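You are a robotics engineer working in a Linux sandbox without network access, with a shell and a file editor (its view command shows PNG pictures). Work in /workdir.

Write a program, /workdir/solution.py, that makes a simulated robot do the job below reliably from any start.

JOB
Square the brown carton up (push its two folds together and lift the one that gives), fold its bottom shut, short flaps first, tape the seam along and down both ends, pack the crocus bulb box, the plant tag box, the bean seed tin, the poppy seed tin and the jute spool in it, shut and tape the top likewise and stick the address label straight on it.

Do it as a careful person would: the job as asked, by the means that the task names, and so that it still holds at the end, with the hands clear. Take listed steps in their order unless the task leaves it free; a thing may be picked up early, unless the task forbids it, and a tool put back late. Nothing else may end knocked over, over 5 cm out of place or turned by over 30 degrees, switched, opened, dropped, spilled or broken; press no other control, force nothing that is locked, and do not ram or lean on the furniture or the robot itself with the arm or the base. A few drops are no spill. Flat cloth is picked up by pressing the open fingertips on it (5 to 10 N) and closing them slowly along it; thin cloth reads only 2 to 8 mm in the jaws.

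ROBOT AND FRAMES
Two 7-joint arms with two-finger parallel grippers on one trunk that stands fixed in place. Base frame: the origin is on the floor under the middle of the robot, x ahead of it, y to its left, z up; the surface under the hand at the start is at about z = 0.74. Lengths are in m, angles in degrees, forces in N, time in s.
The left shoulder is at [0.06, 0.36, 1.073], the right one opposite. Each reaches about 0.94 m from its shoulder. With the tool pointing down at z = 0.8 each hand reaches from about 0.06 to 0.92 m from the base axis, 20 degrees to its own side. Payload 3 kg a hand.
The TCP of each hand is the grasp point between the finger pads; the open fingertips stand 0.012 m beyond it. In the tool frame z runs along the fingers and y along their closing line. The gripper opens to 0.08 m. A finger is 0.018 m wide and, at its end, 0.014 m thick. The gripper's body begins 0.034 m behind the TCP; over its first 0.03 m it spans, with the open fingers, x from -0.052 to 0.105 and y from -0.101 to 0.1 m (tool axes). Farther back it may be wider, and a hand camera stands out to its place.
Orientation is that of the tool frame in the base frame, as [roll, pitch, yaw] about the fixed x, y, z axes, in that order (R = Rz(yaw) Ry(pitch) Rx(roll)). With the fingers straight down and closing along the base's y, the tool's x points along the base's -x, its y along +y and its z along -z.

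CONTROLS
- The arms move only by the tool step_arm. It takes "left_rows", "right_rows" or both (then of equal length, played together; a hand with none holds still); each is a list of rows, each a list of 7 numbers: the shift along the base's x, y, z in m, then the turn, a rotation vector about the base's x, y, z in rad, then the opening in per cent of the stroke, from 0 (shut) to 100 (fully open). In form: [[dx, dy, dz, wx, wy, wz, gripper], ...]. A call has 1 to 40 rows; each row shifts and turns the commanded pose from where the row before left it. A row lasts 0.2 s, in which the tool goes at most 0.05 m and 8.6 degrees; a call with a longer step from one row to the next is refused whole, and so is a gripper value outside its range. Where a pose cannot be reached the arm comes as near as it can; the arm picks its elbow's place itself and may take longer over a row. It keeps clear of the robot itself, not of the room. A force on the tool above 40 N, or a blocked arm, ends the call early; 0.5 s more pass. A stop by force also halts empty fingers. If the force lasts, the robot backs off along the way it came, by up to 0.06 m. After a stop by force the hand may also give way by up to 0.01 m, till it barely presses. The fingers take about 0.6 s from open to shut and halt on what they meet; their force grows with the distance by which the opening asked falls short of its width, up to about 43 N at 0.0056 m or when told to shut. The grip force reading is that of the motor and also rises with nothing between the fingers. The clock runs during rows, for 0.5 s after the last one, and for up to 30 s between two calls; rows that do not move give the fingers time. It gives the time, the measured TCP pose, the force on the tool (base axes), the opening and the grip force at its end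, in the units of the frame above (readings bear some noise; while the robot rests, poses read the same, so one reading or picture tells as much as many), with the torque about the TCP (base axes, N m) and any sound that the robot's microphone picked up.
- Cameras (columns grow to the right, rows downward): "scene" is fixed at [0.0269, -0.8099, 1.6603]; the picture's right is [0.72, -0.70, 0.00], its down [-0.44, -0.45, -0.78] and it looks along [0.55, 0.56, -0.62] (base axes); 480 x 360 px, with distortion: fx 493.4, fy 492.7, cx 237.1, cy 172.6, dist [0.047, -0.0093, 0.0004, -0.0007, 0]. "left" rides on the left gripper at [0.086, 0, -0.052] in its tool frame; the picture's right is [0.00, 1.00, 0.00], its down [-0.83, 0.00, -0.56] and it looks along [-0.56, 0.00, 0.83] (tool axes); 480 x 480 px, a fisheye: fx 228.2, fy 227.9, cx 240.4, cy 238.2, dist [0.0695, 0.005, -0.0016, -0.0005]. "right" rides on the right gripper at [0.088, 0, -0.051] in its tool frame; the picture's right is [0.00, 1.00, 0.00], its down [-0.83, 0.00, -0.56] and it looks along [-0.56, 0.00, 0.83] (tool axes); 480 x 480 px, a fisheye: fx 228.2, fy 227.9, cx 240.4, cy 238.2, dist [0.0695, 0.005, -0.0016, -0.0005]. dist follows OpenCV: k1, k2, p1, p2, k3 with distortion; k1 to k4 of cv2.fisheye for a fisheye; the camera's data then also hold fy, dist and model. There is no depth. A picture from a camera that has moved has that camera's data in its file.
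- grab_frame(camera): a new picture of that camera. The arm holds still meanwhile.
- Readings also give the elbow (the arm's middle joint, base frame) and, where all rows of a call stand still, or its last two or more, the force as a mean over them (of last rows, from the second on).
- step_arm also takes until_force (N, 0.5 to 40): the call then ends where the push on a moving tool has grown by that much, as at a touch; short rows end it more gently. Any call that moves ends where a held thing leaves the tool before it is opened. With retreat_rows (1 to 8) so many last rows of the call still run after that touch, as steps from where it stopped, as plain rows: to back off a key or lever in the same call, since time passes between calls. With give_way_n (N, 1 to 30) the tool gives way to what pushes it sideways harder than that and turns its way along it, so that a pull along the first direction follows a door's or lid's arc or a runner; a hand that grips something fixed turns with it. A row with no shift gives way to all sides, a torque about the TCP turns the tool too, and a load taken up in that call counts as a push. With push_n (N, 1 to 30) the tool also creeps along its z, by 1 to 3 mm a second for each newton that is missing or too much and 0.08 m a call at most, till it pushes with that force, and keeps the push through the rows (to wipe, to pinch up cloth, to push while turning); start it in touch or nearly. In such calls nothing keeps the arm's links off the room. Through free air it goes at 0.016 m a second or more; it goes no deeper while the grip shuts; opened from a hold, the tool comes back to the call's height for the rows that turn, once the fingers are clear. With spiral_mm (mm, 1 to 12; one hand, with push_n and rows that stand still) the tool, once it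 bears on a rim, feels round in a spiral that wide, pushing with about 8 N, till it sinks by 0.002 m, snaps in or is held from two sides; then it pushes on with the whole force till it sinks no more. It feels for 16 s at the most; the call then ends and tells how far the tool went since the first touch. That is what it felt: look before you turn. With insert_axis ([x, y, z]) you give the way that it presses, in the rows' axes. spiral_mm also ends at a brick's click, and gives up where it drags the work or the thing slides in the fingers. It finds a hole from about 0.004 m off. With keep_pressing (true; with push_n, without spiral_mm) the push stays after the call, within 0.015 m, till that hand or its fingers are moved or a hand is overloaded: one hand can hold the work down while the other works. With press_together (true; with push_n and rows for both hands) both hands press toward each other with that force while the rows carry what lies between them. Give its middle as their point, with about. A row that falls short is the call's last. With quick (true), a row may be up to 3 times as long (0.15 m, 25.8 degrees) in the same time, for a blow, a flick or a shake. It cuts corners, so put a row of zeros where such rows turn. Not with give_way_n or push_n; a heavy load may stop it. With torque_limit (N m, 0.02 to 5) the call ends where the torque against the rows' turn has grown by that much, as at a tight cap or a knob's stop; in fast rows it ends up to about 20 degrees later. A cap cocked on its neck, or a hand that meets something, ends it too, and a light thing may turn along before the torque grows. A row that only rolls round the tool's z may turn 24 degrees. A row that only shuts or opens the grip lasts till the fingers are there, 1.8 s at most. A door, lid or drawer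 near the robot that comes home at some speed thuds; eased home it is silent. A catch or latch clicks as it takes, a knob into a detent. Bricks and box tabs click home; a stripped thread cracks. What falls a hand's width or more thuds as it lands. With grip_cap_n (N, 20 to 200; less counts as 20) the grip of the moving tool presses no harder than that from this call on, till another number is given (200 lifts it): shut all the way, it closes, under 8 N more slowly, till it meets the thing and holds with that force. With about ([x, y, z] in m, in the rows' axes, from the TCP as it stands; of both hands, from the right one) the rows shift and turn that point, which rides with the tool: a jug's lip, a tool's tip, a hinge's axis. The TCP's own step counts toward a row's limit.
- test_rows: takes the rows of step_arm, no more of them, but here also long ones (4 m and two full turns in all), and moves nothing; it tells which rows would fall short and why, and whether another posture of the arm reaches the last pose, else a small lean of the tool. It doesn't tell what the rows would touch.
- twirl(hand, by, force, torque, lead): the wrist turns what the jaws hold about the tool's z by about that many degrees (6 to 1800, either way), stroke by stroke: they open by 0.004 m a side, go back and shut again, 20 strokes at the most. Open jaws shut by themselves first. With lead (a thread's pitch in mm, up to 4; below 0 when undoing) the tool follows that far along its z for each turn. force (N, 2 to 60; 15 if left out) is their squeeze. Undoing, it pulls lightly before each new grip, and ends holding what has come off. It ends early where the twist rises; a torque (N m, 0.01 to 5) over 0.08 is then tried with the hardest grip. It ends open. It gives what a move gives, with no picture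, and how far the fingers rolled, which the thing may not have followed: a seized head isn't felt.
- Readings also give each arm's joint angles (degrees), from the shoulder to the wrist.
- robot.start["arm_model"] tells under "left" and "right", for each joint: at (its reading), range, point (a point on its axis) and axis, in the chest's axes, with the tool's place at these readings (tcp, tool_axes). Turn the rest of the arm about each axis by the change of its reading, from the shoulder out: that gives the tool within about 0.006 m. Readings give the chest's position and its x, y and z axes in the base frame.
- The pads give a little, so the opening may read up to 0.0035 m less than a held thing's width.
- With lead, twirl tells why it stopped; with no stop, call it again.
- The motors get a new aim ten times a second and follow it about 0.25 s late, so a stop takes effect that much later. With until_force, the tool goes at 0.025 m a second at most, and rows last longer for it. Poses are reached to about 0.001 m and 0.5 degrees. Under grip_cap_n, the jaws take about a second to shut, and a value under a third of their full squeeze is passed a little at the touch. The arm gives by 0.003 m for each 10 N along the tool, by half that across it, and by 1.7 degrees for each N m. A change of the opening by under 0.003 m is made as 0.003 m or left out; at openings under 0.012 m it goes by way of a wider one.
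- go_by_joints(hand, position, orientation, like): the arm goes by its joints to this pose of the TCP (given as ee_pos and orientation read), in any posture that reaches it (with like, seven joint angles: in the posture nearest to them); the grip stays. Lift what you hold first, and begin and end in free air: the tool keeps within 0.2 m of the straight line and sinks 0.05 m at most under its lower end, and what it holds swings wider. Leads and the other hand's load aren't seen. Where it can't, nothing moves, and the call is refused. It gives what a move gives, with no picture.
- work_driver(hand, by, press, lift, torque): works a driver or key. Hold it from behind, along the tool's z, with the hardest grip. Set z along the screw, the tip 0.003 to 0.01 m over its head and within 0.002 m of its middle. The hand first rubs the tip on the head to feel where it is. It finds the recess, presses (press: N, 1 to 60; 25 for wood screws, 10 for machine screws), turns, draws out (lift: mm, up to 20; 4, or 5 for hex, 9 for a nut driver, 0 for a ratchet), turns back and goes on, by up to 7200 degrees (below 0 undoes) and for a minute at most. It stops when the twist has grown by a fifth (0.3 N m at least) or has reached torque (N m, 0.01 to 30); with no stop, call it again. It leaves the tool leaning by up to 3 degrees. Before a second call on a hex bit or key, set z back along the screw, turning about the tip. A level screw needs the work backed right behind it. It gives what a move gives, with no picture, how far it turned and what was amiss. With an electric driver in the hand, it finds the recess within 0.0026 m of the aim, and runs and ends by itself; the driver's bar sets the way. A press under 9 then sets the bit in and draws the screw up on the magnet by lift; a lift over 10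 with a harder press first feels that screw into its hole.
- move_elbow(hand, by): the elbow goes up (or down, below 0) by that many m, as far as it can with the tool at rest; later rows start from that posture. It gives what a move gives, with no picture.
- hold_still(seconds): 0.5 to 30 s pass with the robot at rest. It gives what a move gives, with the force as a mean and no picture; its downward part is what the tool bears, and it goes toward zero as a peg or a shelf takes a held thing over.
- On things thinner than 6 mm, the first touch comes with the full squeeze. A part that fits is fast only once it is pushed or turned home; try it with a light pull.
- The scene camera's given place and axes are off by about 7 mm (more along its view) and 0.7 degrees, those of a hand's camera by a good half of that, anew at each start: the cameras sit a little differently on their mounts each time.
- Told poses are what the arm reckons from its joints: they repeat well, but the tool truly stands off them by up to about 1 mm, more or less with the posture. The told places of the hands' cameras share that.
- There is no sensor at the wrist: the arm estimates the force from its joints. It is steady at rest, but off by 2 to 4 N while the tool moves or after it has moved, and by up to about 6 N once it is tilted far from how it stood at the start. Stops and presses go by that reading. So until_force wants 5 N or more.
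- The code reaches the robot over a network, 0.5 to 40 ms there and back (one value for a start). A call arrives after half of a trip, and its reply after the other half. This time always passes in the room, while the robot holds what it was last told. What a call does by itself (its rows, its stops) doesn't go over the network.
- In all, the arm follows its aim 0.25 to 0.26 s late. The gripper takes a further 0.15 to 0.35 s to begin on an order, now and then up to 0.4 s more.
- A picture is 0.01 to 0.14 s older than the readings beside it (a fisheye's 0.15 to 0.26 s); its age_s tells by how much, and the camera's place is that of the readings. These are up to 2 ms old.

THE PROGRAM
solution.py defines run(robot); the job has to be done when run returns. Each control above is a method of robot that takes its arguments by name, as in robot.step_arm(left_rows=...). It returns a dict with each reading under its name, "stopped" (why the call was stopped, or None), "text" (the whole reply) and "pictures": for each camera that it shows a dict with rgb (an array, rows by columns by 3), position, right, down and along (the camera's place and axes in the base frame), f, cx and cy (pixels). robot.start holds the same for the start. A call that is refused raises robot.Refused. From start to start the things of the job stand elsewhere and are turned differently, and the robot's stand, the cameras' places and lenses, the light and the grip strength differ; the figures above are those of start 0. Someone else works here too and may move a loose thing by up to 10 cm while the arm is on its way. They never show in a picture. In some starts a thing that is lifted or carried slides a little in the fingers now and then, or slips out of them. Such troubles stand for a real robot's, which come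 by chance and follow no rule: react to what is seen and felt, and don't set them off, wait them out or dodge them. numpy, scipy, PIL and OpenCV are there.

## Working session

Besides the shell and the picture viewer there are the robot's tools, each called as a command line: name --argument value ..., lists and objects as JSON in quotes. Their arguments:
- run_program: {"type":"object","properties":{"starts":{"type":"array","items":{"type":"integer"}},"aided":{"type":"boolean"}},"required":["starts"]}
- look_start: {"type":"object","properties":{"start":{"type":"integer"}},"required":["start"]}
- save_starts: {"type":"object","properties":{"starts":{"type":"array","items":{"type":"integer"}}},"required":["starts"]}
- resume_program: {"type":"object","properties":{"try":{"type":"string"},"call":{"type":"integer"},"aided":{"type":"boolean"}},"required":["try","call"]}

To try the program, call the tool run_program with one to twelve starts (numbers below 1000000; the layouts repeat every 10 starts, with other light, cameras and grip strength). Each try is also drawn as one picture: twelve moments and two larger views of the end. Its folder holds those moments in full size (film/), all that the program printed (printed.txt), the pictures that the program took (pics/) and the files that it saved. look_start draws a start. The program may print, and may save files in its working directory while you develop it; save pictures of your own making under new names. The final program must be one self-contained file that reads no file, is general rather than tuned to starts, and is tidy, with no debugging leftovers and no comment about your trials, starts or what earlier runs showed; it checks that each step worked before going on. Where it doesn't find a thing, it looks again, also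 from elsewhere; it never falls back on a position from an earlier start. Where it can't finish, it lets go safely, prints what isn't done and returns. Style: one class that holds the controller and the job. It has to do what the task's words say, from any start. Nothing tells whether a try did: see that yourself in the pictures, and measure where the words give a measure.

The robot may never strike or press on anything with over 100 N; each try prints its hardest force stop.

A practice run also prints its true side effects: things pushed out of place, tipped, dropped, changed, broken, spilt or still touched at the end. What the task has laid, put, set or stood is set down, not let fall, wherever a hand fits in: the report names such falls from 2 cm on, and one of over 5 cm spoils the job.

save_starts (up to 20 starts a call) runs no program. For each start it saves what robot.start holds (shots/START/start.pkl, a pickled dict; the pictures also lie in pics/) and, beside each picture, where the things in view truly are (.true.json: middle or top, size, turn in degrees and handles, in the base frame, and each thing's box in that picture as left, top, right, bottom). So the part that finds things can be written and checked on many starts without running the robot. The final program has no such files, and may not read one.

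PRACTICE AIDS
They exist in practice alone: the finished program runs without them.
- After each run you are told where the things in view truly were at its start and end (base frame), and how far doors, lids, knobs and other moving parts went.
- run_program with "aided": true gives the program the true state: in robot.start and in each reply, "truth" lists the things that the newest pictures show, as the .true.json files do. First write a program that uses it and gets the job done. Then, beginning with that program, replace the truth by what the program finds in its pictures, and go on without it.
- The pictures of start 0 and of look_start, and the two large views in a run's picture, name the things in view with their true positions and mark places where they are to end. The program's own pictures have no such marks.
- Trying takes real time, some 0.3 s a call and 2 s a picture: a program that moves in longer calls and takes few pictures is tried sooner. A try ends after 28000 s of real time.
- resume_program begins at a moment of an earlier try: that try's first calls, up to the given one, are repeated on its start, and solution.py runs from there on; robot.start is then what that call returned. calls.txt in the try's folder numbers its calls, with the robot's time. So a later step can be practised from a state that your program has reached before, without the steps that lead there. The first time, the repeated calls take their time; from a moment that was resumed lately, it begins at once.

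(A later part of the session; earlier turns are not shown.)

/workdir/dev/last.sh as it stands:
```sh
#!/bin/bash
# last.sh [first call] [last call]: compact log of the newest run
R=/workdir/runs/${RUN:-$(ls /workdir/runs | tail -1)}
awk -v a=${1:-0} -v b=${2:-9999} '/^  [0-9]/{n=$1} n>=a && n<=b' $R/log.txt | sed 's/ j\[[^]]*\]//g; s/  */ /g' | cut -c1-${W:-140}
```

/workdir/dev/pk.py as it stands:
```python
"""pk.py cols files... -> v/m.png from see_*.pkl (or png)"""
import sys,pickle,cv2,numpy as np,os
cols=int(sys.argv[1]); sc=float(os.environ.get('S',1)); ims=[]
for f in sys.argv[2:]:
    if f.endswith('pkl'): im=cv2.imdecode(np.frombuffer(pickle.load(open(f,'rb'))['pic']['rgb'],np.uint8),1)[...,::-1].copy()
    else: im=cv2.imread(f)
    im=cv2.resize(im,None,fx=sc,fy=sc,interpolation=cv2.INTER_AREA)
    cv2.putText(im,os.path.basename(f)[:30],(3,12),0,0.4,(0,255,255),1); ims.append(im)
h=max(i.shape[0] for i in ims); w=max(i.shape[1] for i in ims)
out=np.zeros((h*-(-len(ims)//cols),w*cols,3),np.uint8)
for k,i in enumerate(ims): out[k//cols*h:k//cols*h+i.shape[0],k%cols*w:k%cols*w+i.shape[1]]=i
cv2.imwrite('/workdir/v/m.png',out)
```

```bash
cd /workdir; dev/last.sh | head -60; python3 dev/pk.py 3 runs/$(ls runs | tail -1)/pics/*scene.png
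```

```text
 93 _work:1884 t245 l [640,220,1060] F[0,0,-1] w79.8/0 
 94 reach_for_gun:1204 t248 r [710,-555,939] F[2,-2,1] w79.7/0 
SEE 95 gun (0.709,-0.554,24) m0.77 err 1,1,0 0s
 96 reach_for_gun:1207 t250 r [708,-555,830] F[2,0,1] w79.7/0 
SEE 97 fitted gun m0.92 d0 0s
 98 reach_for_gun:1212 t251 r [612,-597,811] F[-1,1,0] w55.7/0 
 99 approach:790 t253 r [612,-597,770] F[2,0,1] w55.7/0 
 100 take:795 t255 r [613,-597,770] F[2,0,1] w22.1/21 
 101 _work:1887 t262 r [787,-519,1045] F[-1,0,-3] w22.1/21 
 103 _work:1888 t269 r [840,-559,1075] F[1,-2,-3] w22.1/21 
 105 _work:1889 t277 r [620,-597,806] F[0,1,1] w22.1/21 
 107 _work:1890 t279 r [618,-597,772] F[-2,0,4] w22.1/21 
 108 _work:1891 t280 r [618,-597,770] F[2,0,0] w36.0/0 
 109 _work:1891 t282 r [722,-578,980] F[1,1,0] w79.7/0 
SEE 110 gun (0.733,-0.578,10) m0.55 err -2,-2,-0 TILT 176 FLIPPED 0s
STEP tidy_gun call 110
 111 tidy_gun:1237 t284 l [640,220,1060] F[-1,0,0] w79.8/0 
 112 reach_for_gun:1204 t290 r [733,-579,940] F[2,-3,2] w79.7/0 
SEE 113 gun (0.736,-0.576,10) m0.65 err 1,0,0 TILT 176 FLIPPED 0s
 114 reach_for_gun:1207 t291 r [736,-576,831] F[1,0,1] w79.7/0 
SEE 115 fitted gun m0.50 d4 0s
 116 reach_for_gun:1212 t293 r [633,-595,812] F[3,-2,2] w55.7/0 
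 117 approach:790 t295 r [633,-595,771] F[1,0,2] w55.7/0 
 118 take:795 t297 r [632,-595,771] F[1,-1,2] w22.1/21 
 119 tidy_gun:1241 t298 r [640,-593,830] F[0,0,-1] w0.0/16 !! ['stopped in row 6 (right hand): the held thing left the tool; the commanded p
MISHAP a move ended early (stopped in row 6 (right hand): the held thing left the tool; the comma [('tidy_gun', 1241)]
EXC File "solution.py", line 1858, in g
 try: return f(s, *a, **k)
 ~^^^^^^^^^^^^
 File "solution.py", line 1241, in tidy_gun
 self.move(*(self.on_gun(self.gun, GUN_BUTT, 0, spin, 22, slope) for slope in steps(0, 70, 7)), speed=0.015)
 ~~~~~~~~~^^^^^^^^^^^^^^^^^^^^^^^^^^^^^^^^^^^^^^^^^^^^^^^^^^^^^^^^^^^^^^^^^^^^^^^^^^^^^^^^^^^^^^^^^^^^^^^^^^
 File "solution.py", line 779, in move
 raise RuntimeError(f"a move ended early ({stopped or 'out of reach'})")
RuntimeError: a move ended early (stopped in row 6 (right hand): the held thing left the tool; the commanded pose is now the measured one)

END 122
```

```bash
cd /workdir; wc -l src/*.py dev/*.py
```

```text
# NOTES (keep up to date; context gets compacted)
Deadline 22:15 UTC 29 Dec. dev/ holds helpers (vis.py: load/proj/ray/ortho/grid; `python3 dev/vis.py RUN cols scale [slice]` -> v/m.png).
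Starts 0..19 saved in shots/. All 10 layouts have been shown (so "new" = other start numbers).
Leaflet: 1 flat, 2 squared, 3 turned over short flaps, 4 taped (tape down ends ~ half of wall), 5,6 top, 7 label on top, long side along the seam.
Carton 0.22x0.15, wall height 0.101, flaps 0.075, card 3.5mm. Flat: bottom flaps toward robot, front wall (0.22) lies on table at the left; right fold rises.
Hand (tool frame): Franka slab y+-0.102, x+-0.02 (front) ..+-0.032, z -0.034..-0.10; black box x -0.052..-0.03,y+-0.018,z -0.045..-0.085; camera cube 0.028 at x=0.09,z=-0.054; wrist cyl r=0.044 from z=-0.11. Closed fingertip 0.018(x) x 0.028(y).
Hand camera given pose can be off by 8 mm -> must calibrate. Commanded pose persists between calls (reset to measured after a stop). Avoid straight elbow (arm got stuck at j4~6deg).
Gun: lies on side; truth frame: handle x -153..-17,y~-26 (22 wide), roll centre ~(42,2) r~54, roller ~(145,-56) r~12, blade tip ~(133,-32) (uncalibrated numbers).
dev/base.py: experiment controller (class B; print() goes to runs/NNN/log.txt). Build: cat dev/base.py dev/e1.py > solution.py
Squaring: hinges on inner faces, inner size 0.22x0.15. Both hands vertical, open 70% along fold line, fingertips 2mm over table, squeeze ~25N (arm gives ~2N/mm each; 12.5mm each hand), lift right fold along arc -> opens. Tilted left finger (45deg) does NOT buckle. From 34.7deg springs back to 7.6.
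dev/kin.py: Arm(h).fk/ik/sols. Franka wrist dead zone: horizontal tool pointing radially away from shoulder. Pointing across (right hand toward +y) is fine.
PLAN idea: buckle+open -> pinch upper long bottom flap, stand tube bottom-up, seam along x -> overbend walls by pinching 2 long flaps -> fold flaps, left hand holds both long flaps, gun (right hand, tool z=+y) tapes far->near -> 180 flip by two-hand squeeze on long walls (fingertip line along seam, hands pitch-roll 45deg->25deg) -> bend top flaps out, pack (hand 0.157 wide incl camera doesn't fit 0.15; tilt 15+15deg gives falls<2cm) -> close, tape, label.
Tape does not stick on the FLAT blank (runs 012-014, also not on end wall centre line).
NO time creep seen (run 018; run 017 was propped by finger). Wall springback lying: max 34.7->7.6, 79.6->25.5, 109->46.8. Forces 1-3 N after buckle. Opening to 79 w left tilt 26 works (015), to 109 by lifting left side (016, end state call 38).
   288 src/a_head.py
   427 src/b_vision.py
   162 src/c_motion.py
    85 src/d_see.py
   774 src/e_job.py
   135 dev/aid.py
    86 dev/base.py
     3 dev/conf.py
     7 dev/data.py
    41 dev/e1.py
    12 dev/ed.py
    19 dev/exp.py
    16 dev/k1.py
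    46 dev/kin.py
    24 dev/lay.py
    42 dev/lib.py
    12 dev/mk.py
    28 dev/nv.py
     9 dev/off.py
    12 dev/pk.py
    34 dev/plan.py
    11 dev/seen.py
    26 dev/t1.py
    16 dev/t2.py
    11 dev/t3.py
    13 dev/t4.py
     8 dev/t5.py
    30 dev/t_packed.py
    65 dev/vis.py
  2442 total
```

```bash
cd /workdir; cat src/a_head.py
```

```text
"""Square up, tape, pack and label a carton with two arms.

Lengths are in metres and angles in degrees. A pose is (position, rotation, opening in per cent);
a stop is a dict from hand to pose. The carton's seam points away from the robot while it is
worked on, so its short flaps are called near and far, and its long flaps left and right.
"""
import contextlib
import itertools
import re
from collections import Counter
from types import SimpleNamespace

import cv2
import numpy as np
from scipy.ndimage import binary_erosion, binary_fill_holes
from scipy.optimize import least_squares
from scipy.spatial.transform import Rotation

LEFT, RIGHT = "left", "right"
SIDE = {LEFT: 1, RIGHT: -1}
AHEAD, ACROSS, UP = np.eye(3)
DOWN = np.diag([-1.0, 1.0, -1.0])
CUBE = np.array(list(itertools.product((-0.5, 0.5), repeat=3)))

# The robot.
SHOULDER = {LEFT: np.array([0.06, 0.36, 1.073]), RIGHT: np.array([0.06, -0.36, 1.073])}
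WRIST_BACK, WRIST_ASIDE, ARM_REACH = 0.207, 0.088, 0.712
LOOKOUTS = [((0.62, 0.06), (0.62, -0.34)), ((0.76, 0.2), (0.76, -0.25)),
            ((0.6, -0.12), (0.72, -0.55)), ((0.7, 0.38), (0.66, 0.0))]       # for left and right hand
PLAIN_POSTURE = {LEFT: [10, 10, 4, 105, 0, 70, 14], RIGHT: [-12, 10, 2, 105, 0, 70, -10]}
TIP, HALF_FINGER, STROKE = 0.012, 0.009, 0.08
BODY = 0.034                                    # from the grasp point back to the gripper's body
HAND_BOXES = [((-0.021, -0.1, -0.05), (0.021, 0.1, -BODY)),
              ((-0.03, -0.102, -0.10), (0.03, 0.102, -0.055)),
              ((-0.052, -0.018, -0.085), (-0.03, 0.018, -0.045)),
              ((0.074, -0.016, -0.07), (0.106, 0.016, -0.038)),
              ((-0.055, -0.055, -0.26), (0.055, 0.055, -0.11))]

# The things.
TABLE = 0.74
LONG, WIDE, WALL, FLAP, CARD = 0.22, 0.15, 0.101, 0.075, 0.0035
HALF_TUBE = WALL / 2 + FLAP
FLAPS = ("right", "far", "left", "near")
FOLDING_YAW, TAPING_YAW = -39.0, -16.0          # headings at which the arms keep clear of each other
LANE = 0.2                                      # kept free of goods to either side of the carton
LYING, UPRIGHT, ON_END = "lying", "upright", "on end"
GOODS = {"crocus bulb box": (0.070, 0.050, 0.040), "plant tag box": (0.085, 0.036, 0.024),
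         "bean seed tin": (0.050, 0.050, 0.032), "poppy seed tin": (0.044, 0.044, 0.028),
         "jute spool": (0.044, 0.044, 0.040)}
LABEL_LONG, LABEL_WIDE, LABEL_HEIGHT = 0.114, 0.076, 0.075
GUN_GRIP_HEIGHT = 0.031
GUN_BUTT, GUN_SEAT, GUN_NOSE = -0.105, 0.004, 0.187     # along the gun, from its handle's front end
ROLLER = np.array([-0.171, -0.0325, 0.002])     # the gun's roller, in the frame of the hand on it


def sind(angle):
    return np.sin(np.radians(angle))


def cosd(angle):
    return np.cos(np.radians(angle))


def unit(vector):
    return np.asarray(vector, float) / np.linalg.norm(vector)


def wrap(angle, period=360):
    return (angle + period / 2) % period - period / 2


def steps(first, last, size):
    """Even steps of at most that size from first (left out) to last."""
    return np.linspace(first, last, int(np.ceil(abs(last - first) / size + 1e-9)) + 1)[1:]


def about(axis, angle):
    return Rotation.from_rotvec(np.asarray(axis) * np.radians(angle)).as_matrix()


def altered(thing, **changes):
    return SimpleNamespace(**{**vars(thing), **changes})


def axes(thing):
    """The thing's place on the table, its heading, and the direction to the left of that."""
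    along = np.array([cosd(thing.yaw), sind(thing.yaw), 0.0])
    return np.array([thing.x, thing.y, TABLE]), along, np.cross(UP, along)


def moved(thing, ahead, aside=0.0):
    foot, along, left = axes(thing)
    x, y, _ = foot + along * ahead + left * aside
    return altered(thing, x=x, y=y)


def apart(first, second):
    return np.hypot(first.x - second.x, first.y - second.y)


def blend(first, last, share):
    """The first thing, moved and bent that share of the way to the last."""
    keys = [key for key in ("x", "y", "yaw", "shear", *FLAPS) if key in vars(first)]
    return altered(first, **{key: (1 - share) * getattr(first, key) + share * getattr(last, key)
                             for key in keys})


def pointing(fingers, camera):
    """The rotation of a hand whose fingers point one way and whose camera stands out another."""
    z = unit(fingers)
    x = unit(camera - z * (camera @ z))
    return np.column_stack([x, np.cross(z, x), z])


def leaning(toward, lean, camera):
    """The rotation of a hand that points down and leans toward a level direction."""
    return pointing(-UP * cosd(lean) - toward * sind(lean), camera)


def tips_at(point, turn, opening):
    return point - TIP * turn[:, 2], turn, opening


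def tips_on(point, normal, turn, opening):
    """The pose in which an edge of the fingertips touches a face at that point."""
    return tips_at(point + normal * HALF_FINGER * abs(turn[:, 0] @ normal), turn, opening)


def shifted(stop, by=0.0, opening=None):
    return {hand: (place + by, turn, jaw if opening is None else opening)
            for hand, (place, turn, jaw) in stop.items()}


def drawn_back(stop, by):
    return {hand: (place - turn[:, 2] * by, turn, jaw) for hand, (place, turn, jaw) in stop.items()}


def lean_and_spin(hand, turn):
    """Splits a rotation into a lean from the vertical and a spin within the wrist's range."""
    axis = np.cross(-UP, turn[:, 2])
    lean = axis / max(np.linalg.norm(axis), 1e-9) * np.arccos(np.clip(-turn[2, 2], -1, 1))
    rest = Rotation.from_rotvec(-lean).as_matrix() @ turn @ DOWN
    middle = -50 * SIDE[hand]
    return lean, middle + wrap(np.degrees(np.arctan2(rest[1, 0], rest[0, 0])) - middle)


def wrist(hand, place, turn):
    back = place - WRIST_BACK * turn[:, 2]
    inward = SHOULDER[hand] - back
    return back + WRIST_ASIDE * unit(inward - turn[:, 2] * (inward @ turn[:, 2]))


def in_reach(hand, place, turn):
    return (np.linalg.norm(wrist(hand, place, turn) - SHOULDER[hand]) < ARM_REACH
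            and -60 <= lean_and_spin(hand, turn)[1] * -SIDE[hand] <= 200)


def block(middle, *edges):
    """The corners of a block with these three edges."""
    return middle + CUBE @ np.array(edges)


def drum(middle, axis, radius):
    """Points on the rims of a cylinder; the axis is as long as the cylinder."""
    first = unit(np.cross(axis, axis[[1, 2, 0]] * (1, 2, 3) + 1e-3))
    angles = np.arange(0, 360, 20)[:, None]
    rim = radius * (first * cosd(angles) + np.cross(unit(axis), first) * sind(angles))
    return middle + np.vstack([rim + axis / 2, rim - axis / 2])


def filled(low, high, spacing=0.012):
    """A grid of points that fills a box."""
    lines = [np.linspace(a, b, int((b - a) / spacing) + 2) for a, b in zip(low, high)]
    return np.stack(np.meshgrid(*lines), -1).reshape(-1, 3)


def hinges(carton):
    """For each flap, in the tube's own frame: the middle of its wall, its outward normal, and
    the way along the wall."""
    slant = np.array([cosd(carton.shear), sind(carton.shear), 0.0])
    walls = {"left": (slant * WIDE / 2, ACROSS, AHEAD * LONG),
             "far": (AHEAD * LONG / 2, np.cross(slant, UP), slant * WIDE)}
    walls["right"], walls["near"] = ((-middle, -out, way) for middle, out, way in walls.values())
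    return {name: (middle + out * CARD / 2, out, way) for name, (middle, out, way) in walls.items()}


def hinge_height(name):
    return WALL / 2 - (CARD if name in ("near", "far") else 0.0)


def flap_axes(out, angle, up=UP):
    """The way along a flap from its hinge, and its outer normal; 0 is upright and 90 is shut."""
    return up * cosd(angle) - out * sind(angle), out * cosd(angle) + up * sind(angle)


def carton_middle(carton):
    """The middle of the walls of an upright carton."""
    return axes(carton)[0] + UP * ((WALL + CARD) / 2 if carton.taped else HALF_TUBE)


def carton_top(carton):
    return carton_middle(carton) + UP * (WALL + CARD) / 2


def flap_hinge(carton, name):
    """The middle of an upper flap's hinge on an upright carton, and its wall's outward normal."""
    middle, out, _ = hinges(carton)[name]
    turn = about(UP, carton.yaw)
    return carton_middle(carton) + turn @ middle + UP * hinge_height(name), turn @ out


def carton_parts(carton):
    """The corners of the twelve panels."""
    panels = []
    for name, (middle, out, way) in hinges(carton).items():
        panels.append(block(middle, way, UP * WALL, out * CARD))
        for up, angle in ((UP, getattr(carton, name)), (-UP, 90 * carton.taped)):
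            along, normal = flap_axes(out, angle, up)
            panels.append(block(middle + up * hinge_height(name) + along * (FLAP + 0.001) / 2,
                                way - unit(way) * 2 * CARD, along * (FLAP + 0.001), normal * CARD))
    tipped = {UPRIGHT: np.eye(3), LYING: about(AHEAD, 90), ON_END: about(ACROSS, -90)}
    panels = np.array(panels) @ (about(UP, carton.yaw) @ tipped[carton.stance]).T
    return list(panels + axes(carton)[0] - UP * panels[::3 if carton.stance != UPRIGHT else 1, :, 2].min())


def good_parts(good):
    foot, along, left = axes(good)
    edges = np.array([along, left, UP]) * np.array(good.size)[:, None]
    middle = foot + edges[2] / 2
    if good.axis is None:
        return [block(middle, *edges)]
    return [drum(middle, edges[good.axis], good.size[1] / 2)]


def gun_parts(gun):
    """Handle, tape roll and roller arm of the tape gun, whose place is that of the grip on it."""
    foot, along, left = axes(gun)
    middle, left = foot + UP * (GUN_GRIP_HEIGHT - 0.002), -left if gun.flipped else left
    return [block(middle - along * 0.056, along * 0.13, left * 0.022, UP * 0.024),
            drum(middle + along * 0.068 + left * 0.027, UP * 0.051, 0.053),
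            block(middle + along * 0.155 - left * 0.015, along * 0.07, left * 0.06, UP * 0.056)]


def feeder_parts(label):
    foot, along, left = axes(label)
    return [block(foot + along * 0.03 + UP * 0.037, along * 0.108, left * 0.12, UP * 0.074),
            block(foot + UP * LABEL_HEIGHT, along * LABEL_LONG, left * LABEL_WIDE, UP * 0.001)]


def relief(parts, margin):
    """A function that counts the points lying under the top of a part or within a margin of it."""
    cell, corner = 0.004, np.array([0.2, -1.0])
    heights = np.full((300, 450), TABLE - 0.0001, np.float32)
    for part in sorted(parts, key=lambda part: part[:, 2].max()):
        outline = np.round((part[:, 1::-1] - corner[::-1]) / cell).astype(np.int32)
        cv2.fillConvexPoly(heights, cv2.convexHull(outline), float(part[:, 2].max() + 0.004))
    size = 2 * round(margin / cell) + 1
    heights = cv2.dilate(heights, cv2.getStructuringElement(cv2.MORPH_ELLIPSE, (size, size)))

    def hits(points):
        index = np.round((points[:, :2] - corner) / cell).astype(int)
        index = np.clip(index, 0, np.array(heights.shape) - 1)
        return int(np.sum(points[:, 2] < heights[index[:, 0], index[:, 1]]))
    return hits


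HAND_POINTS = np.vstack([filled(*box) for box in HAND_BOXES])
BOWL = np.vstack([drum(-UP * 0.058 * cosd(angle), UP * 1e-4, 0.058 * sind(angle))[:18:2]
                  for angle in (10, 35, 60, 90)])


def hand_points(pose):
    place, turn, opening = pose
    gap = opening / 200 * STROKE
    finger = np.vstack([filled((-HALF_FINGER, gap, -0.012), (HALF_FINGER, gap + 0.014, TIP), 0.008),
                        filled((-HALF_FINGER, gap, -BODY), (HALF_FINGER, gap + 0.034, -0.016))])
    return place + np.vstack([HAND_POINTS, finger, finger * (1, -1, 1)]) @ turn.T


def forearm_points(hand, pose):
    """Points under the wrist and the forearm, which bulges to one side."""
    end = wrist(hand, *pose[:2])
    back = unit(SHOULDER[hand] + UP * 0.1 - end)
    aside = unit(np.cross(pose[1][:, 2], back))
    return np.vstack([end + back * far + aside * wide + BOWL
                      for far in (0, 0.05, 0.1, 0.15, 0.2) for wide in (0, 0.035, 0.07)])
```

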